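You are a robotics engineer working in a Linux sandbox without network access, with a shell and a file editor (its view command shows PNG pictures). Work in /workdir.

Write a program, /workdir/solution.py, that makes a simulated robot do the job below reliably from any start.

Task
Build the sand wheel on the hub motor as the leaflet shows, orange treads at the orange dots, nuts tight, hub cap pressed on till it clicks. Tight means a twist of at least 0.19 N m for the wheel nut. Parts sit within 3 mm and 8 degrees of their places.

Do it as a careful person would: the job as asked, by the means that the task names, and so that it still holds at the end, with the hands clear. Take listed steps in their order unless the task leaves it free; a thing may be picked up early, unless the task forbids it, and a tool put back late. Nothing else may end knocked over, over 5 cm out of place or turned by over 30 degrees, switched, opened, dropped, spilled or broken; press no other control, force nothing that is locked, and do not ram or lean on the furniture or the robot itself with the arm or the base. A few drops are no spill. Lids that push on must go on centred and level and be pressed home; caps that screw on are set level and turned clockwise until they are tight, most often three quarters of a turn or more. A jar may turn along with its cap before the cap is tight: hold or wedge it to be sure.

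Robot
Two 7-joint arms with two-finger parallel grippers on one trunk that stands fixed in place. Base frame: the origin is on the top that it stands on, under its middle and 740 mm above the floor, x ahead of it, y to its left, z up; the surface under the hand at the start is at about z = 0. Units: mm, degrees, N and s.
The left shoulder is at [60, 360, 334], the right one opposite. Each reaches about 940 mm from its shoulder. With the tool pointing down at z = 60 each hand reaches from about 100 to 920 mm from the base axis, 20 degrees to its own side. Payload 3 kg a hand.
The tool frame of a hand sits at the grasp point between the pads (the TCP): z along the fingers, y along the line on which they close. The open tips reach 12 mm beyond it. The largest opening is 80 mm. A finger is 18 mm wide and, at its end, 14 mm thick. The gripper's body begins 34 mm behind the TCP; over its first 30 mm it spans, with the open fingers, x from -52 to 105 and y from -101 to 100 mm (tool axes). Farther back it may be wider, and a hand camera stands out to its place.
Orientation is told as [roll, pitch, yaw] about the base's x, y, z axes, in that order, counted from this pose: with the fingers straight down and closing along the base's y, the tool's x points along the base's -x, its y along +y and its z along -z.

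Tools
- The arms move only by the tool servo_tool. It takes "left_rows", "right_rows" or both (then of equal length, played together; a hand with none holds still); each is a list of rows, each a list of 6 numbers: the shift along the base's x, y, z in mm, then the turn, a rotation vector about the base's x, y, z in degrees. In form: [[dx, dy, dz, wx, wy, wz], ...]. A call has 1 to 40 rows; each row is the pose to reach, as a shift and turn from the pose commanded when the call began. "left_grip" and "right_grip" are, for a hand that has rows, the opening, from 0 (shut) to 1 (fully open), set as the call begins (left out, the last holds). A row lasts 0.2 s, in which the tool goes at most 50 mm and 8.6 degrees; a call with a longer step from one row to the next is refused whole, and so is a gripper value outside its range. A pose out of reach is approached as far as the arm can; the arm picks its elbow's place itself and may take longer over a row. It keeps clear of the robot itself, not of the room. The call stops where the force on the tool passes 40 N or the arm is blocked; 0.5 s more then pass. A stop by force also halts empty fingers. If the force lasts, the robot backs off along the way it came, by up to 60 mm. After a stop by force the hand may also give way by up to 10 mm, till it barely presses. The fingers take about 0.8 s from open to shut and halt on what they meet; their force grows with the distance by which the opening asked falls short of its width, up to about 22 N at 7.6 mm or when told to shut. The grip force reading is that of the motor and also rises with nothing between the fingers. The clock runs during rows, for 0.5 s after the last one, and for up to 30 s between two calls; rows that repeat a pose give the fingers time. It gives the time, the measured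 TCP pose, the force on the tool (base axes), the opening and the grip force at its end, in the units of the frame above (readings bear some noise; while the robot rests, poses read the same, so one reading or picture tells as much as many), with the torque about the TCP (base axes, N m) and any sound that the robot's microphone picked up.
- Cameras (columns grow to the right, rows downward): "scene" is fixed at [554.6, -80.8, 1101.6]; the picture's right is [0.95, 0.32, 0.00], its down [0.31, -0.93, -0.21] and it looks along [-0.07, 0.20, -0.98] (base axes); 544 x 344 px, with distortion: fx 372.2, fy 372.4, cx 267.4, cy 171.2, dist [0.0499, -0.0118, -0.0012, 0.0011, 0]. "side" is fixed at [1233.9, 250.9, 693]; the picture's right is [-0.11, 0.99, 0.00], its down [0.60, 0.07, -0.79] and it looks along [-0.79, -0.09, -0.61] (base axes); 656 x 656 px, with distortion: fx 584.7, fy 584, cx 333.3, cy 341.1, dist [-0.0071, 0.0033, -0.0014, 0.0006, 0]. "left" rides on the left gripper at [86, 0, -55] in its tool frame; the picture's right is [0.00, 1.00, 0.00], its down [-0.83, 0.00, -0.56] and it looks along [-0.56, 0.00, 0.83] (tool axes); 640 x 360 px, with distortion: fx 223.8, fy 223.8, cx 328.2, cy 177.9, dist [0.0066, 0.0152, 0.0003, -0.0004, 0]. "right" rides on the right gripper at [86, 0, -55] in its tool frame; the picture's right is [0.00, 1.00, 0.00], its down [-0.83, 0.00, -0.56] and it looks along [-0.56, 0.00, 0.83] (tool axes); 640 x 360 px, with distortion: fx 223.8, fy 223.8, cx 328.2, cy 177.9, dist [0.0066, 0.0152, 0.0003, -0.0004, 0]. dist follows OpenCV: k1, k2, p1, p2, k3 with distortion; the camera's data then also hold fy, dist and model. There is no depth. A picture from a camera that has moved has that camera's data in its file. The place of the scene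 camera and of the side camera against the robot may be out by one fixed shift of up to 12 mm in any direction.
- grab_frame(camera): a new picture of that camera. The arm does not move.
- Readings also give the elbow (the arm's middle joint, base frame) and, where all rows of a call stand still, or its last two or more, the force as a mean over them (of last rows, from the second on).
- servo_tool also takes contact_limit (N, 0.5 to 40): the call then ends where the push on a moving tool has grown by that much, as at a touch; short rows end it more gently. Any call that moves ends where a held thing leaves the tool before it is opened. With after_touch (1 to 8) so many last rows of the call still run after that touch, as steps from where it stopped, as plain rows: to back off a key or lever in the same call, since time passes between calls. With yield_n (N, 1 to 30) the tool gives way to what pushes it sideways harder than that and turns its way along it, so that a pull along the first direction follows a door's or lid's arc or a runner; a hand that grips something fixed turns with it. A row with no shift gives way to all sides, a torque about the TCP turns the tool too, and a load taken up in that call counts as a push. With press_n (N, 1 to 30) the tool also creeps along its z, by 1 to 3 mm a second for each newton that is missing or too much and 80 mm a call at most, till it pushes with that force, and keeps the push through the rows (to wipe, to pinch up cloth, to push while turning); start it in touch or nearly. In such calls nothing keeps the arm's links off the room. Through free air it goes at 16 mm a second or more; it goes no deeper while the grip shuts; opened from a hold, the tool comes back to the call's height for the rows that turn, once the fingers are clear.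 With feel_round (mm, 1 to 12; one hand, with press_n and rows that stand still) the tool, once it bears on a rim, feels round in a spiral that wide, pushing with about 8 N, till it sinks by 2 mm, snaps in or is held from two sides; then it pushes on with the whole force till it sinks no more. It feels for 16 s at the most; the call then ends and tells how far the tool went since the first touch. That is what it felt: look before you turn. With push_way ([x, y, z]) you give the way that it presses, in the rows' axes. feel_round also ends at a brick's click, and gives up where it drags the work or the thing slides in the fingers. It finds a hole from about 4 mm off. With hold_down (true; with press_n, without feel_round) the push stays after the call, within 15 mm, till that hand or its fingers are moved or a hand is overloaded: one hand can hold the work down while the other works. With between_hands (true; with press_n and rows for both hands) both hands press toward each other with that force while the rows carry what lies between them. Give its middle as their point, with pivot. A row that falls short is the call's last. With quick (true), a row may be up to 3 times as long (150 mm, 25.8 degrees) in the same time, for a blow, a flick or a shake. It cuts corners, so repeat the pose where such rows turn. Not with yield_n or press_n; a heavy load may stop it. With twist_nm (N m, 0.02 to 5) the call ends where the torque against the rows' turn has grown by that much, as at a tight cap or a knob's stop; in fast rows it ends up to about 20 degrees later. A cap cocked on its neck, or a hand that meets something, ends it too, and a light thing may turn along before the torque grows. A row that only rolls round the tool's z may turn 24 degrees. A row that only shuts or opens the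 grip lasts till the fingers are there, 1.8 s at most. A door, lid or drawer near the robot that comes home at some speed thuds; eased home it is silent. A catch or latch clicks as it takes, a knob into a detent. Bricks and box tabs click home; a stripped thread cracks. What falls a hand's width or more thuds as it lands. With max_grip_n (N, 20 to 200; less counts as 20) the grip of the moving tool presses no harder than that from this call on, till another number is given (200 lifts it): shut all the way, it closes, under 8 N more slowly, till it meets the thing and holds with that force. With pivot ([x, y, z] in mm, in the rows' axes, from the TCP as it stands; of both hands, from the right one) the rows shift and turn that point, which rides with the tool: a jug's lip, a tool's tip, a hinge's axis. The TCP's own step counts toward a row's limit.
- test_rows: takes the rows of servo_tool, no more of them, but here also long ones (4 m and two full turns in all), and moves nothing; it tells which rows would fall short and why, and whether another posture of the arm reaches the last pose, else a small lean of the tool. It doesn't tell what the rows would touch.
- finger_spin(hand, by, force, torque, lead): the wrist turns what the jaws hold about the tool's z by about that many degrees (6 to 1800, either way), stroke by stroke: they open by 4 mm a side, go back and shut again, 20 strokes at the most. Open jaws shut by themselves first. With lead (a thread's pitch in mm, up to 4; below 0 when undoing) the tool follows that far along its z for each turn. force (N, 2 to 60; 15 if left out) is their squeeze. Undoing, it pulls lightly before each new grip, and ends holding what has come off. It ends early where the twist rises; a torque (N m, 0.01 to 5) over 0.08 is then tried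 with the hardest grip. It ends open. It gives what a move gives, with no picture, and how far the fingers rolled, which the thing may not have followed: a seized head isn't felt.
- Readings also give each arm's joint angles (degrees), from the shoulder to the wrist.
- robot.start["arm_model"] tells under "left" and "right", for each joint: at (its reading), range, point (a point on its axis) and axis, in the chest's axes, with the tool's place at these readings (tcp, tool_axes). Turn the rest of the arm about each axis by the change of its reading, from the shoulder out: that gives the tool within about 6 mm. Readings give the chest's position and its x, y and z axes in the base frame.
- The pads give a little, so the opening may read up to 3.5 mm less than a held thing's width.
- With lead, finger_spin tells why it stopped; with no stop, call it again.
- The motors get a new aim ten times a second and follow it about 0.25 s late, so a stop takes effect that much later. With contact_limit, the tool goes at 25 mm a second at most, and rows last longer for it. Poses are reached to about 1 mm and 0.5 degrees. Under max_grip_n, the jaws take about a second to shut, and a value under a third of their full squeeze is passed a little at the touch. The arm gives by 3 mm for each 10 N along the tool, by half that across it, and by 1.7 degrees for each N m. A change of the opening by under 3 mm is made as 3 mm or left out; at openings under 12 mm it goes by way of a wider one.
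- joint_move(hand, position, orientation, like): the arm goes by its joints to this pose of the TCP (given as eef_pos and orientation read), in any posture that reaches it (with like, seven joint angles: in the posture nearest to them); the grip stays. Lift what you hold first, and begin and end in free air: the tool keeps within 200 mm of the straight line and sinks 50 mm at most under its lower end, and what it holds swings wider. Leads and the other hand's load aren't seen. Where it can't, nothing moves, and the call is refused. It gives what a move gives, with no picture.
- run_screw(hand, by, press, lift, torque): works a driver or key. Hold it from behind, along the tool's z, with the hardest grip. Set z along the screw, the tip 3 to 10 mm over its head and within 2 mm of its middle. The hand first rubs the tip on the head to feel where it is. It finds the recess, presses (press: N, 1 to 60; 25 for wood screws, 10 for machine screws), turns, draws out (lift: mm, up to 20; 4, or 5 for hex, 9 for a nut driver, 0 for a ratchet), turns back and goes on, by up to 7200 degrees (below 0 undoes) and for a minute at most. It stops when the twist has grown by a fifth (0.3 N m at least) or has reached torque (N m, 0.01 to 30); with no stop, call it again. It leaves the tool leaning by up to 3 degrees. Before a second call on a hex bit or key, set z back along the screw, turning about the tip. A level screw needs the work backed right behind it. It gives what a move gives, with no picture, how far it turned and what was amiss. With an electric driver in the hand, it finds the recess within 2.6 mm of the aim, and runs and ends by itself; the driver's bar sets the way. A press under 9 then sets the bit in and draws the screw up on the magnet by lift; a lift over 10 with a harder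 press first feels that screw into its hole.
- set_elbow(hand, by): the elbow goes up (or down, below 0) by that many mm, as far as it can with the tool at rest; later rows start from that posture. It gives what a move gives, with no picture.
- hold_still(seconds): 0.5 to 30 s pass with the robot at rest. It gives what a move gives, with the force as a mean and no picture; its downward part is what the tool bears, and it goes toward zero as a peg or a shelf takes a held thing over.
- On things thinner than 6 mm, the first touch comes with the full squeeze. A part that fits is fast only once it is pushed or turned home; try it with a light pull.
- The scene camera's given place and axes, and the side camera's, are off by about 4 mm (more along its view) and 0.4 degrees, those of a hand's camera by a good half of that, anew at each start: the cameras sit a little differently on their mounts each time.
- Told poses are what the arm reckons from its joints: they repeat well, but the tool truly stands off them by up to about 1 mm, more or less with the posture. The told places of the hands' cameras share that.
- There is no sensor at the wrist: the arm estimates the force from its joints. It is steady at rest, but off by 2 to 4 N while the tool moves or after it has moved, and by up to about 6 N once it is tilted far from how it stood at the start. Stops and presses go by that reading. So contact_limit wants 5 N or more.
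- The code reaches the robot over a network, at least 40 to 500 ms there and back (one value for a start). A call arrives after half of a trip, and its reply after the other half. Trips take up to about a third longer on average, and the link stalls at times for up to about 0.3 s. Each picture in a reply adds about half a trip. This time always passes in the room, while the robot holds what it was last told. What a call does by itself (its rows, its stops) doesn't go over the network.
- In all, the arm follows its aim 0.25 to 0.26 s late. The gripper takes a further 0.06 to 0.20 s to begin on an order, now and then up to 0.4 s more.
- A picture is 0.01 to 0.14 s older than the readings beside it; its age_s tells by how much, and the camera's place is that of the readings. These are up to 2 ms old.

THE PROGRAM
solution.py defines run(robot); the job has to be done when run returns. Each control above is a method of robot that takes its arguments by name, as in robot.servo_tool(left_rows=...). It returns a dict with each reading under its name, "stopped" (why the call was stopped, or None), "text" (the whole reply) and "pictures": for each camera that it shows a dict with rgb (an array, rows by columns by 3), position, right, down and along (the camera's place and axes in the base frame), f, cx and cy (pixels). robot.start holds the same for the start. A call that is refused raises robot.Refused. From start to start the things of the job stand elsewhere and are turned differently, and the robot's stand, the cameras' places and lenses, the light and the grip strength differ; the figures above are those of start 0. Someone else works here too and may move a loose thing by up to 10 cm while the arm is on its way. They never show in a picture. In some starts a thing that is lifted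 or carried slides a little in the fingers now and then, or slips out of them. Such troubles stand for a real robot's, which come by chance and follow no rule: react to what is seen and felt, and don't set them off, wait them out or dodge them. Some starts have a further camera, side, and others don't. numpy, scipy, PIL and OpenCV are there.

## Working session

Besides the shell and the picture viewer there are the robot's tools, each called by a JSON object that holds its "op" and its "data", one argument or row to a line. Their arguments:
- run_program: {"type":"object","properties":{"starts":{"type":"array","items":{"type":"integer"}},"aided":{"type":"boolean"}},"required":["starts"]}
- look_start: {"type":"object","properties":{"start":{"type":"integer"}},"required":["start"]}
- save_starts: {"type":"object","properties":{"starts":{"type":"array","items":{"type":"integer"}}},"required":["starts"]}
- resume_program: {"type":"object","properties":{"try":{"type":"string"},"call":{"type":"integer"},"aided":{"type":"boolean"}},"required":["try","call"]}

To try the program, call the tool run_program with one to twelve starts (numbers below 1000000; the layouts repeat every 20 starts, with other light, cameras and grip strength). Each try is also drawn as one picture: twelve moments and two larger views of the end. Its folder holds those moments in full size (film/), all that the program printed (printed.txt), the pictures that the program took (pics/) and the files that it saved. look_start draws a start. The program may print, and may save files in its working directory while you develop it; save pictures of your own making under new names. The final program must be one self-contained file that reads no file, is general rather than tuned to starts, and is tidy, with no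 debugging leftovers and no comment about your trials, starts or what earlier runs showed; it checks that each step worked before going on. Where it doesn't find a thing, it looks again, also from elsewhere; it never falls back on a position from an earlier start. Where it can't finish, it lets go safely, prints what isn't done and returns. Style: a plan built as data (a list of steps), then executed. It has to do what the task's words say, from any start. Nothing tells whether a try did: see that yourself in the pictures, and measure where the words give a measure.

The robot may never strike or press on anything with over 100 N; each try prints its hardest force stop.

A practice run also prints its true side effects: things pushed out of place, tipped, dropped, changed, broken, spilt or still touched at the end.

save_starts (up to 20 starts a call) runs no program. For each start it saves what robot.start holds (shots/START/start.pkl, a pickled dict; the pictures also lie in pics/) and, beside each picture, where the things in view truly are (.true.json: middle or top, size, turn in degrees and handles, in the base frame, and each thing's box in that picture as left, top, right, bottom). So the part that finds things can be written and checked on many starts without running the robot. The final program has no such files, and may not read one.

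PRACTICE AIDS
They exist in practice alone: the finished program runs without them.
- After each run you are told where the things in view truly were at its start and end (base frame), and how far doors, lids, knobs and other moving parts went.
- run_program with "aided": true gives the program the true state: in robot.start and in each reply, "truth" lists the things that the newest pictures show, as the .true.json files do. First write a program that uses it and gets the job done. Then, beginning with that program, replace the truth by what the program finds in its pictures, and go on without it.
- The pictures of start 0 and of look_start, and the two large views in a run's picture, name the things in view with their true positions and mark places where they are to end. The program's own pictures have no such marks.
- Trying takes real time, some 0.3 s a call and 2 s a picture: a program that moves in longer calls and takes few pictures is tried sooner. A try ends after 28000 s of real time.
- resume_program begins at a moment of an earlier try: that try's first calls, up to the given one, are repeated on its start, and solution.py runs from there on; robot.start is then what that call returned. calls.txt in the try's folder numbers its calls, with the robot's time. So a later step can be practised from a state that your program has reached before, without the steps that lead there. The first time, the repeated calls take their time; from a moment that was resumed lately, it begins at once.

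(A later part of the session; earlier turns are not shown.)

View /workdir/runs/048_start134/film.png

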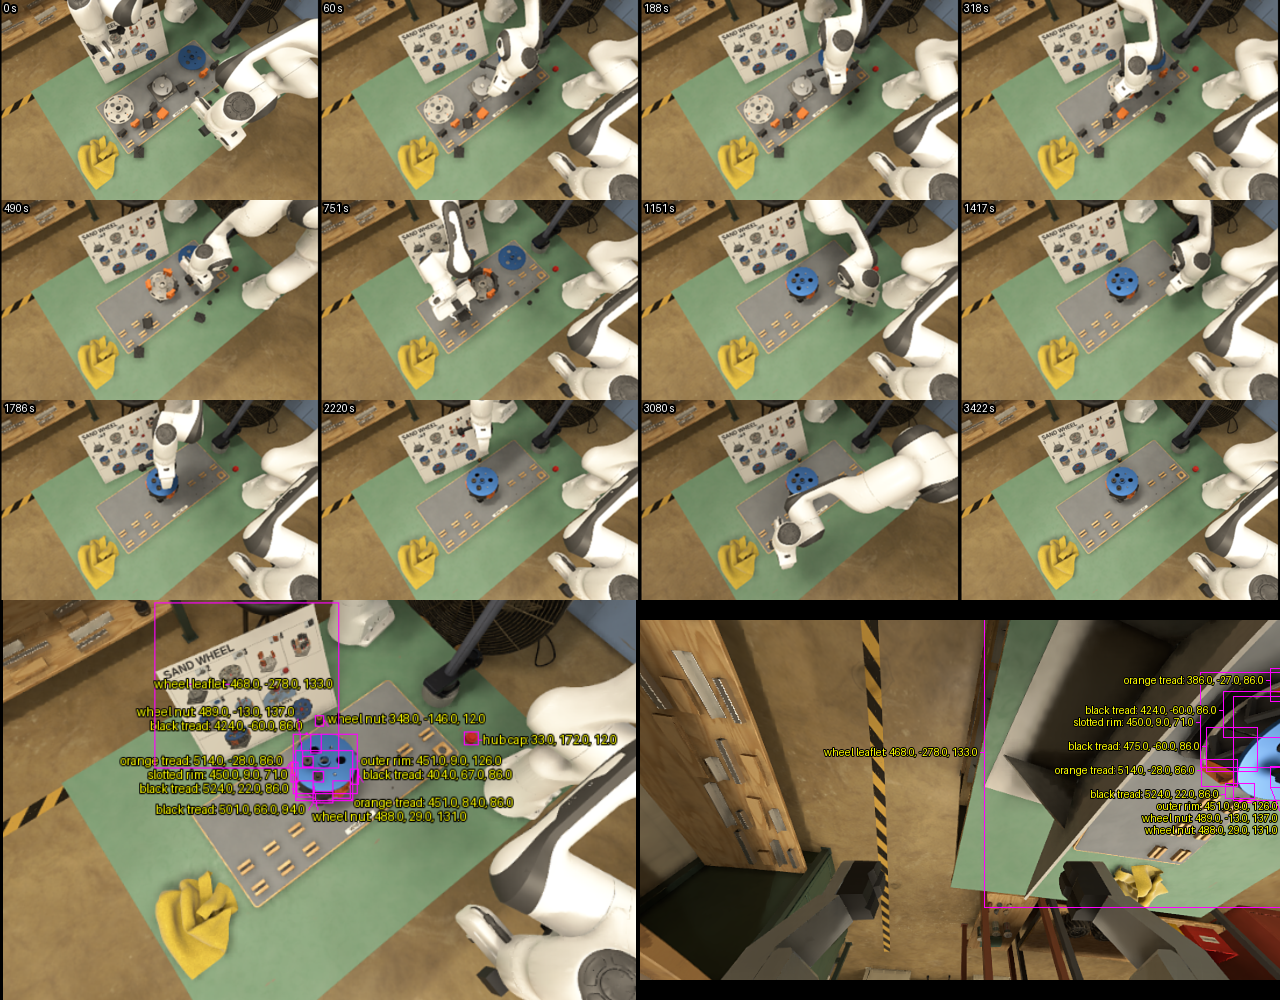

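```bash
cd /workdir && cat src/h_job.py | head -330
```

```text
# ---------------------------------------------------------------- doing the job

HOMES = {"left": over((500, 540, 320), 0), "right": over((490, -470, 380), 10)}

# Where the hands look over the bench from: x and y from the motor's axis, yaw and pitch.
SURVEY = {"right": [(300, -60, 20, 0), (210, 80, 70, 0), (90, 100, 90, 10), (-50, 110, 90, 10),
                    (-180, 100, 110, 10), (-290, 60, 110, 0), (-250, -40, 60, 10)],
          "left": [(-150, 170, -150, 20), (-30, 160, -90, 15), (110, 160, -90, 15), (230, 170, -90, 15),
                   (340, 170, -90, 10), (300, 200, 0, -10)]}
OUTSKIRTS = [(-220, 320), (30, 320), (280, 320), (-330, 100), (0, 0), (400, 80), (380, -180), (-300, -120)]

TIGHT = 0.19        # N m
NUT_GAP = 38        # the opening with which the jaws go round a nut on the wheel
ROLL_ROOM = 250     # how far the wrist has to be able to roll on: finger_spin may make two strokes in one


class Job:
    def __init__(self, robot):
        self.hands = [Hand(robot, side, HOMES[side]) for side in ("left", "right")]
        self.bench = Bench()
        self.planner = Planner(self.bench, self.hands)
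        self.done = set()
        self.lost = []          # where parts were last known that have gone missing
        self.shaken = False     # whether the board may have been pushed

    # ------------------------------------------------------------ moving

    def travel(self, hand, goal, gap=None, then=()):
        """Go through free air, if there is a way; the other hand makes room unless they work together."""
        other = self.planner.other(hand)
        if goal is not hand.home and not other.load:
            self.park(other)
        rows = self.planner.way(hand, goal, gap, then)
        if rows is None and (goal is hand.home or hand.strayed() and not other.load):
            hand.straighten()
            rows = self.planner.way(hand, goal, gap, then)
        if rows is None:
            self.planner.failed.append((hand, then[-1] if len(then) else goal))
            return False
        stop = hand.cruise(rows, gap)
        self.check_load(hand)
        if not stop and 2.5 < apart(hand.pose, goal)[0] < 30:
            stop = hand.move(goal)
        if stop or apart(hand.pose, goal)[0] > 8:
            self.planner.failed.append((hand, then[-1] if len(then) else goal))
            raise Trouble(f"the {hand.side} hand did not get to {goal[:3, 3].round()}: {stop}")
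        return True

    def park(self, hand):
        if apart(hand.pose, hand.home)[0] > 20:
            if not self.travel(hand, hand.home):
                raise Trouble(f"the {hand.side} hand has no way back to its side")
            if hand.strayed():
                hand.straighten()

    def check_load(self, hand):
        if hand.load and hand.reply["stopped"]:
            hand.play([hand.aim] * 3)
        if hand.load and hand.gap < 4:
            part, hand.load = hand.load, None
            self.lose(part)
            raise Trouble(f"the {part.kind.name} slipped out of the {hand.side} hand at {part.place.round()}")

    # ------------------------------------------------------------ looking

    def look(self, hand):
        view = hand.look()
        if self.bench.board is not None:
            view.tints = tints(view, moved(self.bench.board, BOARD.solids), BOARD_TOP)
        return view

    def look_round(self, place, count, hands=None, back=130.0, pitches=(0,)):
        """Views of a place from up to so many sides."""
        views, hands = [], hands or sorted(self.hands, key=lambda hand: np.linalg.norm(hand.pose[:3, 3] - place))
        sides = list(zip(np.arange(count) * 360 / count - 150, itertools.cycle(pitches)))
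        for hand in hands:
            for yaw, pitch in list(sides):
                tools = np.array([over(place, yaw + a, pitch + b, back) for b in (0, 20) for a in (0, 30, -30)])
                able = np.isfinite(self.planner.costs(hand, tools, 80, self.bench.things(), (), 9.0))
                if any(self.travel(hand, tool, 80) for tool in tools[able][:2]):
                    views.append(self.look(hand))
                    sides.remove((yaw, pitch))
        return views

    def unseat(self, part):
        """Count a part as loose again, and all steps that were done to it as not done."""
        if part.step:
            self.done -= {step for step in self.done if part.step in (step, step.after)}
            part.step = None

    def lose(self, part):
        self.unseat(part)
        self.bench.parts.remove(part)
        self.lost.append(part.place.copy())

    def find_motor(self):
        hand = self.hands[1]
        for x, y, yaw in ((470, -30, 90), (470, 20, 0), (330, 0, 60), (620, 0, 60)):
            if self.travel(hand, over((x, y, 300), yaw, 20), 80):
                pose, score = find_level(MOTOR, 55, FLANGE_HEIGHT, self.look(hand), range(0, 360, 15))[0]
                if score > PLAIN:
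                    self.bench.parts = [Part(HUB, upright(pose), "fixed")]
                    return
        raise Trouble("the hub motor is not to be seen")

    def calibrate(self):
        """Learn how each hand's camera sits, from the motor seen from all sides."""
        motor, poses = self.bench.of(HUB)[0], []
        near = [heading(motor.pose[:3, 0]) + a for a in (-4, 0, 4)]
        for hand in self.hands:
            hand.mount.error, hand.mount.offset = np.eye(4), np.zeros(3)
            views = self.look_round(motor.place, 4, [hand], 155, (-10, 22))
            seen = [(view, *find_level(MOTOR, 55, FLANGE_HEIGHT, view, near)[0]) for view in views]
            seen = [(view, pose) for view, pose, score in seen if score > SURE and apart(pose, motor.pose)[0] < 30]
            if len(seen) < 3:
                raise Trouble(f"the {hand.side} camera showed the motor in only {len(seen)} views")
            slopes = np.vstack([np.c_[np.eye(3), -view.told[:3, :3]] for view, _ in seen] + [np.r_[UP, 0, 0, 0]])
            places = np.concatenate([pose[:3, 3] for _, pose in seen] + [[FLANGE_HEIGHT]])
            place, error = np.split(np.linalg.lstsq(slopes, places, rcond=None)[0], 2)
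            hand.mount.error = shift(*error)
            pose, score = fit(MOTOR, frame(place, UP, seen[0][1][:3, 1]), [view for view, _ in seen],
                              give=level(3, 2, 0.5, 0.15), mount=hand.mount)
            if score < PLAIN:
                raise Trouble(f"the {hand.side} camera's views of the motor do not agree")
            poses.append(upright(pose))
        motor.pose = stepped(poses[0], between(*poses) / 2)
        for hand, pose in zip(self.hands, poses):
            hand.mount.offset = motor.place - pose[:3, 3]
        self.bench.board = motor.pose @ shift(z=-FLANGE_HEIGHT) @ turn(z=-90)

    def survey(self, aside=0.0):
        """Look over the whole bench for the parts."""
        views = []
        for hand in self.hands[::-1]:
            for x, y, yaw, pitch in SURVEY[hand.side]:
                tools = [self.bench.board @ over((x + aside, y, z), yaw + aside, pitch) for z in (180, 230)]
                if any(self.travel(hand, tool, 80) for tool in tools):
                    views.append(self.look(hand))
        self.bench.take_stock(views, np.array([0, -140, 1.5]), np.array([930, 340, 75]))

    def search(self, place):
        """Look for missing parts round a place."""
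        low = np.array([place[0] - 150, place[1] - 150, 1.5])
        on_wheel = np.linalg.norm((place - self.bench.of(HUB)[0].place)[:2]) < 200
        views = self.look_round(np.r_[place[:2], 60 if on_wheel else 20], 6, back=170, pitches=(-18, 0))
        if len(views) > 2:
            self.bench.take_stock(views, low, low + [300, 300, 180 if on_wheel else 80])

    def hunt(self, kind):
        """Look for a part that has gone missing: over the bench anew, then on the table all round it."""
        self.survey(aside=25.0 * (-1) ** len(self.planner.failed))
        for x, y in OUTSKIRTS:
            if not self.bench.loose(kind):
                self.search(apply(self.bench.board, [x, y, 0]))

    def sight(self, hand, part, guesses, view=None):
        """Fit a part in the hand's camera, beginning at the guesses. Tells the pose and its score."""
        other = self.planner.other(hand)
        screens = np.concatenate([self.bench.screens(part), moved(other.pose, gripper(round(other.gap)).solids)])
        doubt, colour = PLAIN if part.kind.shape is TREAD else 1.0, 0.35
        if part in (hand.load, other.load):
            doubt, colour = SURE + 0.08, 0.0
        view = view or self.look(hand)
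        pose, score = identify(part.kind, guesses, [view], screens, doubt, colour)
        if part.kind in DARK_PARTS:     # they look a little larger, and so nearer, than they are
            pose = shift(*(0.008 * (pose[:3, 3] - view.eye))) @ pose
        return part.kind.shape.nearest(pose, part.pose), score

    def sight_load(self, hand):
        """See how the part really sits in the fingers. Gives the view."""
        part, view = hand.load, self.look(hand)
        pose, score = self.sight(hand, part, [part.pose], view)
        if score < PLAIN:
            slips = [hand.pose @ shift(x, 0, z) @ turn(y=a) @ inv(hand.grasp)
                     for x in (-6, 0, 6) for z in (-6, 0, 6, 12) for a in (-40, -20, 0, 20, 40)]
            slipped, rival = self.sight(hand, part, slips, view)
            if rival > score + 0.05:
                pose, score = slipped, rival
        slid, ray = pose[:3, 3] - part.place, unit(part.place - view.eye)
        if np.linalg.norm(np.cross(slid, ray)) < 2.5:     # one picture tells the distance only roughly
            pose = shift(*(-0.5 * (slid @ ray) * ray)) @ pose
        if score > SURE:
            part.pose, hand.grasp = pose, inv(pose) @ hand.pose
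        return view

    # ------------------------------------------------------------ taking and giving

    def grip(self, take):
        """From the stand-off, close in on a part and shut the jaws on it."""
        hand, start = take.hand, take.hand.aim
        hand.move(take.tool @ shift(z=8 - STAND_OFF))
        hand.feel_toward(take.tool, 5, 10)
        short = apart(hand.pose, take.tool)[0]
        if short < 3.5:
            hand.set_gap(0)
            if abs(hand.gap - take.width) < 4.5:
                return
        felt = f"shut to {hand.gap} mm" if short < 3.5 else f"stopped {short:.0f} mm short"
        hand.set_gap(take.gap)
        hand.move(start)
        self.planner.failed.append((hand, take.tool))
        raise Trouble(f"the {hand.side} hand {felt} at the {take.part.kind.name}")

    def release(self, hand):
        hand.load = None
        hand.set_gap(hand.gap + LET_GO)
        hand.move(hand.aim @ shift(z=-STAND_OFF), 20)

    def pick(self, parts, seats=None):
        """Lift one of the parts. Gives the hand that holds it."""
        refused, put_off = [], []
        for take in itertools.chain(self.planner.picks(parts, seats), put_off):
            hand, part = take.hand, take.part
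            if take in refused or len(refused) > 80:
                continue
            if refused and take not in put_off and self.planner.shunned(hand, take.tool):
                put_off.append(take)
                continue
            onward = [take.tool @ shift(z=2), *take.lift(take.tool), take.tool]
            if not self.travel(hand, take.tool @ shift(z=-STAND_OFF), take.gap, onward):
                refused.append(take)
                continue
            pose, score = self.sight(hand, part, [part.pose])
            if score < SURE or part.kind.shape.differs(pose, part.pose) > 7:
                self.planner.failed.append((hand, take.tool))
                if score > PLAIN:
                    part.pose = pose
                else:
                    self.lose(part)
                raise Trouble(f"the {part.kind.name} at {part.place.round()} is not as it was seen before")
            part.pose = upright(pose, 1.5 if part.kind in RIMS else 7.0 if part.kind.shape.round_part else 4.0)
            self.grip(take)
            hand.load, hand.grasp, self.planner.leeway = part, inv(part.pose) @ hand.pose, LEEWAY
            for pose, pace in zip(take.lift(hand.aim), (5, 15)):
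                hand.move(pose, pace)
            self.check_load(hand)
            self.sight_load(hand)
            return hand
        return None

    def hand_over(self, giver, seats):
        """Pass the held part to the other hand, in a grasp that can seat it."""
        part, taker = giver.load, self.planner.other(giver)
        ends, tried = self.planner.seating_costs(taker, part, seats), 0
        for _, index in self.planner.partners(part, giver.grasp, giver.gap, ends)[:8]:
            take = Take(taker, part, index, part.kind.grasps.widths[index] + 14, 0.0)
            for place in self.planner.meeting_places(giver, part, giver.grasp, giver.gap, index)[:3]:
                tried += 1
                if tried > 8 or not self.travel(giver, place @ giver.grasp):
                    continue
                self.sight_load(giver)
                if not self.travel(taker, take.tool @ shift(z=-STAND_OFF), take.gap, [take.tool]):
                    continue
                pose, score = self.sight(taker, part, [part.pose])
                if score > SURE:
                    giver.grasp, part.pose = inv(pose) @ giver.pose, pose
                if clearance(gripper(round(take.gap)), take.tool, [(gripper(round(giver.gap)), giver.pose)])[0] < 0.5:
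                    raise Trouble(f"the {part.kind.name} has slid too far to be handed over")
                self.grip(take)
                taker.load, taker.grasp = part, inv(part.pose) @ taker.pose
                self.release(giver)
                self.park(giver)
                self.check_load(taker)
                self.sight_load(taker)
                return taker
        raise Trouble(f"the {part.kind.name} can't be passed on as it is held; it has to be set down and taken anew")

    def set_down(self, hand):
        """Set the held part down on a free spot."""
        part = hand.load
        for place in self.planner.resting_places(hand):
            if self.travel(hand, shift(z=30) @ place @ hand.grasp, then=[place @ hand.grasp]):
                self.sight_load(hand)
                hand.move(shift(z=12) @ place @ hand.grasp, 10)
                hand.feel_toward(shift(z=-4) @ place @ hand.grasp, 2, 6, 9)
                self.check_load(hand)
                self.release(hand)
                part.pose, score = self.sight(hand, part, [place])
                if score < SURE:
                    self.lose(part)
                return
        raise Trouble(f"there is no free spot in reach for the {part.kind.name}")

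    def move_aside(self, parts):
        hand = self.pick(parts)
        if hand is None:
            raise Trouble(f"no hand can take the {parts[0].kind.name} at {parts[0].place.round()}")
        self.set_down(hand)

    def free(self, parts):
        """For parts that no hand can take: move a neighbour aside, or else look anew and let the fingers go closer."""
        def helps(*without):
            return any(self.planner.takes(part, self.bench.things(part, *without)) for part in parts)

        near = [other for other in self.bench.loose(*SMALL_PARTS) if other not in parts
                and min(np.linalg.norm(other.place - part.place) for part in parts) < 140]
        hand = self.pick([other for other in near if helps(other)] or (near if helps(*near) else []))
        if hand:
            self.set_down(hand)
        else:
            self.planner.leeway = -1.5
            self.lose(parts[0])

    def make_room(self):
        """Move aside each part that the wheel would cover or shut in as it grows."""
        wheel = (WHOLE_WHEEL, self.bench.board)
        for part in self.bench.loose(*SMALL_PARTS):
            if np.linalg.norm((part.place - self.bench.board[:3, 3])[:2]) < 190:
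                takes = self.planner.takes(part, self.bench.things(*self.bench.loose()) + [wheel])
                lifted = [shift(z=rise) @ part.pose for rise in (0, 30, 60)]
                if len(takes) < 6 or clearance(part.kind.shape, lifted, [wheel]).min() < 0:
                    self.move_aside([part])

    # ------------------------------------------------------------ building

    def seat_of(self, step):
        return self.bench.of(step.base)[0].pose @ step.seat

    def mount(self, step):
        """Fetch a part of the step's kind and seat it."""
        kind = step.kind
        if not self.bench.loose(kind):
            self.hunt(kind)
        parts = self.bench.loose(kind)
        if not parts:
            raise Trouble(f"no loose {kind.name} is to be seen")
        seats = np.array([self.seat_of(step) @ turn(z=a) for a in range(0, 360, kind.symmetry)])
        way_in = [shift(z=rise) @ seats[0] for rise in (0, 30, 60)]
```

```bash
cd /workdir && sed -n 330,531p src/h_job.py; cat src/z_run.py
```

```text
        way_in = [shift(z=rise) @ seats[0] for rise in (0, 30, 60)]
        for part in self.bench.loose():
            if clearance(kind.shape, way_in, [(part.kind.shape, part.pose)]).min() < 0:
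                if part.kind is kind:
                    parts = [part]
                else:
                    self.move_aside([part])
        hand = self.pick(parts, seats)
        if hand is None:
            self.free(parts)
            raise Trouble(f"no hand could take the {kind.name} at {parts[0].place.round()}")
        if not np.isfinite(self.planner.seat_costs(hand, hand.load, hand.grasp, hand.gap, seats)).any():
            hand = self.hand_over(hand, seats)
        self.seat(hand, step, seats)

    def aim_at_seat(self, hand, step, seat):
        """Look at the held part and at what it goes on, in one picture. Gives the seat as seen."""
        view, base = self.sight_load(hand), self.bench.of(step.base)[0]
        pose, score = fit(base.kind.shape, base.pose, [view], (2, 1.5, 1, 1), level(1, 0.3, 0.7, 0.2),
                          self.bench.screens(base))
        if not np.isfinite(self.planner.seat_costs(hand, hand.load, hand.grasp, hand.gap, seat[None])[0]):
            raise Trouble(f"the {step.kind.name} has slid too far in the fingers to be seated")
        return pose @ inv(base.pose) @ seat if score > SURE else seat

    def seat(self, hand, step, seats):
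        """Lower the held part into its place, let go, and see that it sits there."""
        part, kind = hand.load, step.kind
        above, near = shift(z=kind.entry + 30), shift(z=kind.entry + 9)
        if kind.shape is TREAD:
            above, near = shift(6, 0, 2 * TREAD_HALF + 18), shift(3) @ near
        costs = self.planner.seat_costs(hand, part, hand.grasp, hand.gap, seats)
        planned = next((seat for seat in seats[np.argsort(costs)[:min(3, np.isfinite(costs).sum())]]
                        if self.travel(hand, seat @ above @ hand.grasp, then=[seat @ hand.grasp])), None)
        if planned is None:
            raise Trouble(f"the {hand.side} hand finds no way to seat the {kind.name}")
        seat = self.aim_at_seat(hand, step, planned)
        hand.move(seat @ above @ hand.grasp)
        for attempt in range(4):
            hand.move(seat @ near @ hand.grasp, 5, contact_limit=8)
            self.check_load(hand)
            seat = self.aim_at_seat(hand, step, planned)
            hand.move(seat @ shift(z=kind.entry + 3) @ hand.grasp, 4, contact_limit=8)
            hand.move(seat @ shift(z=kind.deepest) @ hand.grasp, 2 + kind.entry / 40, contact_limit=8)
            if attempt % 2 and (inv(seat) @ part.pose)[2, 3] > kind.home:
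                hand.play([hand.aim] * 2, press_n=10, feel_round=3, push_way=[0, 0, -1])
                self.shaken = True
            self.check_load(hand)
            height = (inv(seat) @ part.pose)[2, 3]
            if height < kind.home:
                break
            print(f"the {kind.name} stopped {height:.0f} mm over its seat")
            hand.move(shift(z=max(0, kind.entry + 6 - height)) @ hand.aim, 5)
        else:
            hand.move(seat @ above @ hand.grasp, 10)
            raise Trouble(f"the {kind.name} does not go in")
        self.release(hand)
        part.pose, part.step = seat @ shift(z=kind.rest), step
        self.confirm(hand, part)

    def sits(self, part):
        """Whether a part, as last seen, is where its step puts it."""
        off = inv(self.seat_of(part.step)) @ part.pose
        turned = 0 if part.kind.shape.round_part else wrap(heading(off[:3, 0]), part.kind.symmetry)
        return (np.hypot(*off[:2, 3]) < 5 and -3 < off[2, 3] < part.kind.rest + 3.5
                and abs(turned) < 7 and angle(off[:3, 2], UP) < (2.5 if part.kind in RIMS else 7))

    def confirm(self, hand, part):
        """See that a part is in its seat; if one view leaves doubt, look from all sides."""
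        expected = part.pose
        part.pose, score = self.sight(hand, part, [expected])
        if score < SURE or not self.sits(part):
            part.pose = expected
            self.verify([part], self.look_round(expected[:3, 3], 3, back=110))

    def verify(self, parts, views):
        """Check seated parts against the views; those that are not in place are loose or lost again."""
        self.bench.follow_board(views, parts)
        wrong = []
        for part in parts:
            part.pose, score = identify(part.kind, [part.pose], views, self.bench.screens(part), SURE, 0.5)
            if score < SURE:
                self.lose(part)
                wrong.append(part)
            elif not self.sits(part):
                self.unseat(part)
                wrong.append(part)
        if wrong:
            raise Trouble("not in place: " + ", ".join(f"{part.kind.name} at {part.place.round()}" for part in wrong))

    def check_treads(self):
        rim = self.bench.of(WHITE_RIM)[0]
        views = self.look_round(rim.place + 30 * UP, 4, back=130)
        self.verify(self.bench.of(ORANGE_TREAD, BLACK_TREAD), views)

    def above(self, place, gap, height):
        """Bring a hand, fingers down and with its wrist wound back, to this height over a place on the wheel.

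        The arm swings as the wrist rolls, so the left hand is tried first: it is far from the leaflet."""
        tools = np.array([over(place + height * UP, yaw) for yaw in range(0, 360, 30)])
        for hand in self.hands:
            costs = self.planner.costs(hand, tools, gap, self.bench.things())
            costs += np.abs(hand.arm.roll_room(tools) - ROLL_ROOM) / 20
            if any(np.isfinite(costs[i]) and self.travel(hand, tools[i], gap) for i in np.argsort(costs)[:3]):
                return hand
        raise Trouble(f"no hand gets over {place.round()}")

    def seated_by(self, step):
        return next(part for part in self.bench.parts if part.step is step)

    def reach_nut(self, step):
        """See how high a nut stands on its stud, and put the open jaws round it. Gives the hand and the height."""
        nut, seat = self.seated_by(step), self.seat_of(step)[:3, 3]
        hand = self.above(seat, NUT_GAP, 50)
        self.confirm(hand, nut)
        hand = self.above(seat, NUT_GAP, 50)
        height = np.clip(nut.place[2] - seat[2] - 0.5, 0.5, 7)
        if hand.move(shift(z=height + 15.5 - 50) @ hand.aim, 5, contact_limit=10):
            raise Trouble("the fingers have met something on their way round the nut")
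        return hand, height

    def screw_down(self, step):
        """Spin a nut down its stud until it meets the rim."""
        nearly = 0
        for _ in range(6):
            hand, height = self.reach_nut(step)
            stop = hand.call("finger_spin", hand=hand.side, by=780, force=25, torque=0.3, lead=1.0)
            hand.move(shift(z=30) @ hand.aim, 10)
            nearly += height < 3
            if nearly == 2 or (stop and height < 4):
                return
        raise Trouble("the nut does not go down its stud")

    def tighten(self, step):
        """Turn a nut on with the hardest grip until the fingers slip, and test that it bears the twist asked for.

        Where they slip early, long and slow strokes work the nut on a little further."""
        hand, _ = self.reach_nut(step)
        start = hand.aim

        def stroke(degrees, swing, **options):
            hand.set_gap(0)
            stop = hand.play(line(start, start @ turn(z=degrees), swing=swing), **options)
            held = hand.twist
            hand.set_gap(NUT_GAP)
            twist = held - hand.twist
            hand.move(start)
            return twist, bool(stop)

        twists = [stroke(24, 4)[0] for _ in range(7)]
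        if np.mean(twists[2:]) < TIGHT + 0.03:
            for _ in range(4):
                stroke(72, 1)
        borne = sum(stroke(24, 2, twist_nm=TIGHT)[1] for _ in range(3))
        stroke(24, 4)
        hand.move(shift(z=30) @ start, 10)
        if borne < 2:
            raise Trouble(f"the nut does not yet bear {TIGHT} N m")

    def press_home(self, step):
        """Press the cap down with the shut fingers until it clicks."""
        cap, seat = self.seated_by(step), self.seat_of(step)[:3, 3]
        hand = self.above(seat, 0, 45)
        top, touching = hand.aim, shift(z=-22) @ hand.aim
        for force in (18, 30, 30):
            hand.move(touching, 2, contact_limit=6)
            hand.play([hand.aim] * 8, press_n=force)
            hand.move(top, 10)
            hand.move(top)
            if force > 18 and any("snap" in either.heard or "click" in either.heard for either in self.hands):
                hand.move(shift(z=20) @ top, gap=60)
                self.confirm(hand, cap)
                return
        raise Trouble("the cap has not clicked")

    def clear_hands(self):
        for hand in self.hands:
            self.park(hand)

    # ------------------------------------------------------------ mending

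    def tidy_up(self):
        """After trouble: set down what a hand still holds, and look for what has gone missing."""
        for hand in self.hands:
            self.check_load(hand)
            if hand.load:
                self.park(self.planner.other(hand))
                self.set_down(hand)
        if self.shaken:
            self.bench.follow_board(self.look_round(self.bench.of(HUB)[0].place + 40 * UP, 4, back=130))
            self.shaken = False
        while self.lost:
            place = self.lost.pop()
            if self.bench.missing():
                self.search(place)

    def let_go(self):
        """Lower what a hand still holds until it rests, open the jaws and clear the hands."""
        for hand in self.hands:
            if hand.load:
                hand.move(shift(z=-hand.pose[2, 3]) @ hand.aim, 5, contact_limit=8)
                self.release(hand)
        self.clear_hands()


# ---------------------------------------------------------------- the plan

@dataclass(eq=False)
class Step:
    """One thing to do: an action of the job, and for a part its kind and its seat on a base part."""
    words: str
    action: object
    kind: Kind = None
    base: Kind = None
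    seat: np.ndarray = None
    after: object = None    # the step that has seated the part which this one works on


def mounting(words, kind, base, seat):
    return Step(words, Job.mount, kind, base, seat)


def on(earlier, words, action):
    """A step that works on the part which an earlier step has seated."""
    return Step(words, lambda job, step: action(job, step.after), after=earlier)


def plain(words, action):
    return Step(words, lambda job, _: action(job))


def slot(number):
    return turn(z=40 * number) @ shift(SLOT_RADIUS, 0, TREAD_HALF)


NUTS = [mounting(f"set nut {i + 1} on its stud", WHEEL_NUT, BLUE_RIM, shift(*polar(STUD_RADIUS, a, 11.5)))
        for i, a in enumerate(STUDS)]
CAPPING = mounting("set the hub cap on", HUB_CAP, BLUE_RIM, shift(z=18.7))

PLAN = [
    plain("find the hub motor", Job.find_motor),
    plain("calibrate the hand cameras", Job.calibrate),
    plain("look for the parts", Job.survey),
    plain("make room round the motor", Job.make_room),
    mounting("put the slotted rim on the studs", WHITE_RIM, HUB, shift(z=8)),
    *[mounting(f"put an orange tread in slot {n + 1}", ORANGE_TREAD, WHITE_RIM, slot(n)) for n in (0, 3, 6)],
    *[mounting(f"put a black tread in slot {n + 1}", BLACK_TREAD, WHITE_RIM, slot(n)) for n in (1, 2, 4, 5, 7, 8)],
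    plain("check the treads", Job.check_treads),
    mounting("put the outer rim on", BLUE_RIM, HUB, shift(z=63.7)),
    *[step for i, nut in enumerate(NUTS) for step in (nut, on(nut, f"screw nut {i + 1} down", Job.screw_down))],
    *[on(nut, f"tighten nut {i + 1}", Job.tighten) for i, nut in enumerate(NUTS)],
    CAPPING,
    on(CAPPING, "press the hub cap home", Job.press_home),
    plain("clear the hands", Job.clear_hands),
]
TRIES = 10      # for each step


def run(robot):
    job, tries = Job(robot), dict.fromkeys(PLAN, 0)
    while len(job.done) < len(PLAN):
        step = next(step for step in PLAN if step not in job.done)
        if tries[step] == TRIES:
            break
        tries[step] += 1
        print(step.words)
        try:
            job.tidy_up()
            step.action(job, step)
            job.done.add(step)
        except Trouble as trouble:
            print("  trouble:", trouble)
    else:
        print("The wheel is built.")
        return
    try:
        job.let_go()
    except Trouble as trouble:
        print("  trouble:", trouble)
    print("Not done:", "; ".join(step.words for step in PLAN if step not in job.done))
```

```bash
cd /workdir && cat src/c_view.py; cat src/b_shapes.py | sed -n 1,150p
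```

```text
# ---------------------------------------------------------------- pictures

class Mount:
    """What is learnt of a hand's camera."""

    def __init__(self):
        self.error = np.eye(4)      # how it really sits, from where it is told to be
        self.offset = np.zeros(3)   # the shift that makes this arm agree with the other one
        self.greys = []             # the colours in which it has shown the grey board


def sample(image, uv):
    """The image at these (column, row) places, of any array form."""
    flat = np.asarray(uv, np.float32).reshape(-1, 2)
    padded = np.zeros((len(flat) // 1000 + 1, 1000, 2), np.float32)
    padded.reshape(-1, 2)[:len(flat)] = flat
    values = cv2.remap(image, padded, None, cv2.INTER_LINEAR, borderMode=cv2.BORDER_REPLICATE)
    values = values.reshape(-1, *image.shape[2:])[:len(flat)]
    return values.reshape(uv.shape[:-1] + image.shape[2:]).astype(np.float32)


def plainness(change, level):
    """How plain a change of colour is at this brightness, from 0 to 1."""
    return change / (change + 4 + 0.07 * level)


class View:
    """A picture without distortion, with its camera's pose."""

    def __init__(self, picture, mount, tool, gap):
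        self.f, self.centre = picture["f"], np.array([picture["cx"], picture["cy"]])
        lens = np.array([[self.f, 0, picture["cx"]], [0, self.f, picture["cy"]], [0, 0, 1]])
        real = lens.copy()
        real[1, 1] = picture.get("fy", self.f)
        self.size = np.array(picture["rgb"].shape[1::-1])
        maps = cv2.initUndistortRectifyMap(real, np.array(picture.get("dist", np.zeros(5)), float),
                                           None, lens, tuple(self.size), cv2.CV_32FC1)
        flat = cv2.remap(picture["rgb"], *maps, cv2.INTER_CUBIC, borderMode=cv2.BORDER_REPLICATE)
        self.rgb = cv2.GaussianBlur(flat, (0, 0), 0.6)
        self.told = frame(picture["position"] + mount.offset, picture["along"], picture["down"])
        self.mount, self.tints = mount, None
        self.screens = moved(tool, gripper(round(gap)).solids[:2])
        self.clear = np.ones(self.rgb.shape[:2], np.uint8)
        for block in finger_blocks(gap):
            shade = self.outline(apply(tool, block))
            cv2.fillConvexPoly(self.clear, shade, 0)
            cv2.polylines(self.clear, [shade], True, 0, 12)

    @property
    def pose(self):
        return self.told @ self.mount.error

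    @property
    def eye(self):
        return self.pose[:3, 3]

    def project(self, points):
        local = apply(inv(self.pose), points)
        return local[..., :2] / np.maximum(local[..., 2:], 1.0) * self.f + self.centre

    def outline(self, corners):
        return cv2.convexHull(self.project(corners).round().astype(np.int32))

    def inside(self, uv, border=3):
        return ((uv > border) & (uv < self.size - 1 - border)).all(-1)

    def edge_offsets(self, uv, normals, reach):
        """Along each normal: how many pixels off the likeliest edge is, and how plain it is."""
        steps = np.arange(-np.ceil(reach) - 2, np.ceil(reach) + 2.1, 0.5)
        line = uv[:, None] + steps[:, None] * normals[:, None]
        beside = normals[:, None, ::-1] * [-1.2, 1.2]
        colours = sum(sample(self.rgb, line + k * beside) for k in (-1, 0, 1)) / 3
        change = np.linalg.norm(colours[:, 2:] - colours[:, :-2], axis=2)
        plain = plainness(change, colours[:, 1:-1].mean(2))
        peak = (change[:, 1:-1] >= change[:, :-2]) & (change[:, 1:-1] > change[:, 2:])
        merit = peak * plain[:, 1:-1] ** 2 * np.exp(-0.5 * (steps[2:-2] / reach) ** 2)
        rows, best = np.arange(len(uv)), merit.argmax(1) + 1
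        before, top, after = (change[rows, best + k] for k in (-1, 0, 1))
        fine = np.clip(0.5 * (before - after) / np.minimum(before - 2 * top + after, -1e-6), -1, 1)
        return steps[best + 1] + 0.5 * fine, plain[rows, best] * (merit.max(1) > 0)

    def match(self, shape, pose, reach, screens=()):
        """The shape's visible edge points, their normals in the picture and the edges found."""
        eye = self.eye
        shown = shape.seen(apply(inv(pose), eye))
        points = apply(pose, shape.points[shown])
        uv = self.project(points)
        along = self.project(points + 0.5 * shape.tangents[shown] @ pose[:3, :3].T) - uv
        scale = self.f / np.linalg.norm(points - eye, axis=1)
        keep = self.inside(uv) & (np.linalg.norm(along, axis=1) > 0.12 * scale)
        keep &= ~hidden(self.screens, points, eye) & ~hidden(screens, points, eye)
        normals = unit(along[keep])[:, ::-1] * [-1, 1]
        if not keep.any():
            return points[keep], normals, np.zeros(0), np.zeros(0)
        return points[keep], normals, *self.edge_offsets(uv[keep], normals, reach)

    def slopes(self, points, normals):
        """Pixels along each normal for each mm that its point moves, in the camera's axes."""
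        local = apply(inv(self.pose), points)
        depth = local[:, 2:]
        return local, np.c_[normals, -np.sum(normals * local[:, :2], 1) / depth[:, 0]] * self.f / depth


def fit(shape, pose, views, reaches=(5, 3, 2, 1.5, 1, 1), give=(30, 30), screens=(), mount=None):
    """Shift and turn a shape until its edges lie on those in the views.

    give holds how far (mm, degrees) it is expected to stray, as two numbers or as a covariance.
    With mount, the seat of the views' camera is fitted along with it.
    Returns the pose and the share of its edges that were found there."""
    start = pose
    spread = np.diag(np.repeat(give, 3) ** 2.0) if np.ndim(give) == 1 else give
    stiff = np.linalg.inv(block_diag(spread, np.diag(np.repeat((2.5, 0.3) if mount else (1e-4, 1e-4), 3) ** 2)))
    for reach in reaches:
        slopes, offsets, weights = [], [], []
        for view in views:
            points, normals, offset, plain = view.match(shape, pose, reach, screens)
            local, own = view.slopes(points, normals)
            pull = own @ view.pose[:3, :3].T
            slopes.append(np.c_[pull, np.radians(np.cross(points - pose[:3, 3], pull)),
                                -own, -np.radians(np.cross(local, own))])
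            offsets.append(offset)
            weights.append(plain ** 2)
        slope, offset, weight = (np.concatenate(x) for x in (slopes, offsets, weights))
        strayed = np.r_[between(start, pose), between(np.eye(4), mount.error if mount else np.eye(4))]
        step = np.zeros(12)
        for _ in range(3):
            trust = 0.3 * weight / (1 + ((offset - slope @ step) / (0.5 * reach)) ** 2) / reach ** 2
            step = np.linalg.solve(slope.T * trust @ slope + stiff, slope.T * trust @ offset - stiff @ strayed)
        pose = stepped(pose, step[:6])
        if mount:
            mount.error = stepped(mount.error, step[6:])
    found = np.sqrt(weight) * np.exp(-0.5 * ((offset - slope @ step) / 0.8) ** 2)
    return pose, found.sum() / (len(found) + 10)


# ---------------------------------------------------------------- shapes

def solid(corners):
    """A convex solid as 14 planes (outward normal and offset)."""
    planes = np.unique(ConvexHull(corners).equations.round(4), axis=0)
    return planes[np.arange(14) % len(planes)]


def box(x0, x1, y0, y1, z0, z1):
    return np.array(list(itertools.product((x0, x1), (y0, y1), (z0, z1))), float)


def drum(radius, z0, z1, x=0.0, y=0.0):
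    return np.vstack([polar(radius, np.arange(0, 360, 30), z) for z in (z0, z1)]) + [x, y, 0]


def moved(pose, solids):
    return solids @ inv(pose)


def outside(solids, points):
    """How far each point lies outside the nearest of the solids."""
    if not len(solids):
        return np.full(np.shape(points)[:-1], np.inf)
    reach = points @ solids[..., :3].reshape(-1, 3).T + solids[..., 3].ravel()
    return reach.reshape(*reach.shape[:-1], *solids.shape[:2]).max(-1).min(-1)


def hidden(solids, points, eye, pared=0.4):
    """Which points the solids, pared down a little, hide from the eye."""
    if not len(solids) or not len(points):
        return np.zeros(len(points), bool)
    normals = solids[..., :3].reshape(-1, 3).T
    height = points @ normals + solids[..., 3].ravel() + pared
    rise = (eye - points) @ normals
    crossing = -height / np.where(np.abs(rise) < 1e-9, 1e-9, rise)
    form = (len(points), *solids.shape[:2])
    enter = np.where(rise < 0, crossing, 0.0).reshape(form).max(2)
    leave = np.where(rise >= 0, crossing, 1.0).reshape(form).min(2)
    return (leave > np.maximum(enter, 0)).any(1)


def edges_of(rings, pitch=2.5):
    """Points on the edges of a skin over stacked rings: place, direction, both faces' normals."""
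    rings = np.asarray(rings, float)
    ahead = np.roll(rings, -1, 1)
    sides = unit(np.cross(ahead[1:] - rings[:-1], rings[1:] - ahead[:-1]))
    caps = [unit(np.cross(r, np.roll(r, -1, 0)).sum(0)) + 0 * r for r in (rings[0], rings[-1])]
    faces = np.concatenate([-caps[0][None], sides, caps[1][None]])
    rows = []
    for starts, ends, one, other in ((rings, ahead, faces[:-1], faces[1:]),
                                     (rings[:-1], rings[1:], sides, np.roll(sides, 1, 1))):
        for a, b, n, m in zip(*(x.reshape(-1, 3) for x in (starts, ends, one, other))):
            count = max(1, round(np.linalg.norm(b - a) / pitch))
            rows += [[a + (b - a) * (i + 0.5) / count, unit(b - a), n, m] for i in range(count)]
    return np.array(rows)


def lathe(profile, x=0.0, y=0.0, sides=36):
    """Edges of a turned body; the profile (radius, z) runs up its outside, then inward."""
    around = np.arange(sides) * 360 / sides
    return edges_of([polar(r, around, z) + [x, y, 0] for r, z in profile])


def outline(corners, pitch=2.5):
    """Edges of a mark or a hole in a level face."""
    corners = np.asarray(corners, float)
    rows = []
    for a, b in zip(corners, np.roll(corners, -1, 0)):
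        count = max(1, round(np.linalg.norm(b - a) / pitch))
        rows += [[a + (b - a) * (i + 0.5) / count, unit(b - a), UP, 0 * UP] for i in range(count)]
    return np.array(rows)


def circle(radius, centre):
    sides = int(np.clip(radius * 2.5, 14, 120))
    radius /= np.cos(np.pi / sides)
    return outline(polar(radius, np.arange(sides) * 360 / sides) + centre, 99)


def spaced(points, pitch):
    """One of the points from each cube of this size."""
    return points[np.unique(np.round(points / pitch), axis=0, return_index=True)[1]]


def wires(block, pitch):
    """Points along the edges of a convex block."""
    pairs = {pair for face in ConvexHull(block).simplices for pair in itertools.combinations(sorted(face), 2)}
    return np.vstack([np.linspace(block[i], block[j], int(np.linalg.norm(block[i] - block[j]) / pitch) + 2)
                      for i, j in pairs])


class Body:
    """A thing as convex blocks, with dots on its edges: enough to tell how near two things come."""

    def __init__(self, blocks, dots):
        self.blocks, self.solids, self.dots = blocks, np.array([solid(block) for block in blocks]), dots
        self.low, self.high = np.vstack(blocks).min(0), np.vstack(blocks).max(0)
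        self.middle, self.reach = (self.low + self.high) / 2, np.linalg.norm(self.high - self.low) / 2

    def gaps(self, poses, dots, enough):
        """How near these dots come, in each of their poses in this body's frame."""
        places = dots @ poses[:, :3, :3].transpose(0, 2, 1) + poses[:, None, :3, 3]
        near = ((places > self.low - enough) & (places < self.high + enough)).all(2)
        gaps = np.full(near.shape, enough)
        gaps[near] = outside(self.solids, places[near])
        return gaps.min(1)


def blocks_body(*blocks, pitch=12.0):
    return Body(blocks, spaced(np.vstack([wires(block, pitch) for block in blocks]), pitch))


def clearance(body, poses, things, enough=10.0):
    """For each of a body's poses, how near it comes to the things (each a body and its pose)."""
    poses = np.reshape(poses, (-1, 4, 4))
    gaps = np.full(len(poses), enough)
    for other, place in things:
        there = inv(place) @ poses
        back = np.linalg.inv(there)
        near = (outside(body.solids, back[:, :3, :3] @ other.middle + back[:, :3, 3]) < other.reach + enough)
        near &= outside(other.solids, there[:, :3, :3] @ body.middle + there[:, :3, 3]) < body.reach + enough
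        near = np.flatnonzero(near)
        for k in (near[i:i + 24] for i in range(0, len(near), 24)):
            gaps[k] = np.min([gaps[k], other.gaps(there[k], body.dots, enough),
                              body.gaps(back[k], other.dots, enough)], 0)
    return gaps


class Shape(Body):
    """A part as its edges, which the cameras see, and as convex blocks, which fill it.

    rests are its own directions that may point up as it lies about, each with a cost for setting it
    down so; twins are the turns after which it looks much the same."""

    def __init__(self, edges, blocks, rests=((UP, 0),), twins=(), round_part=False, skin=None):
        self.points, self.tangents, self.one, self.other = np.concatenate(edges).transpose(1, 0, 2)
        self.sharp = np.sum(self.one * self.other, 1) < 0.85
        super().__init__(blocks, spaced(self.points, 5))
        self.rests, self.twins, self.round_part = rests, twins, round_part
        self.radius = np.linalg.norm(np.vstack(blocks), axis=1).max()
        self.corners = spaced(self.points[self.sharp], self.radius / 4)
        self.pitch = self.radius / 14
        span = np.arange(-14, 14.5) * self.pitch
        cells = np.stack(np.meshgrid(span, span, span), -1).reshape(-1, 3)
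        depth = outside(self.solids, cells)
        self.filling = cells[depth < 0]
        self.skin = spaced(cells[(depth < -0.8) & (depth > -2.4)], 4) if skin is None else skin
```

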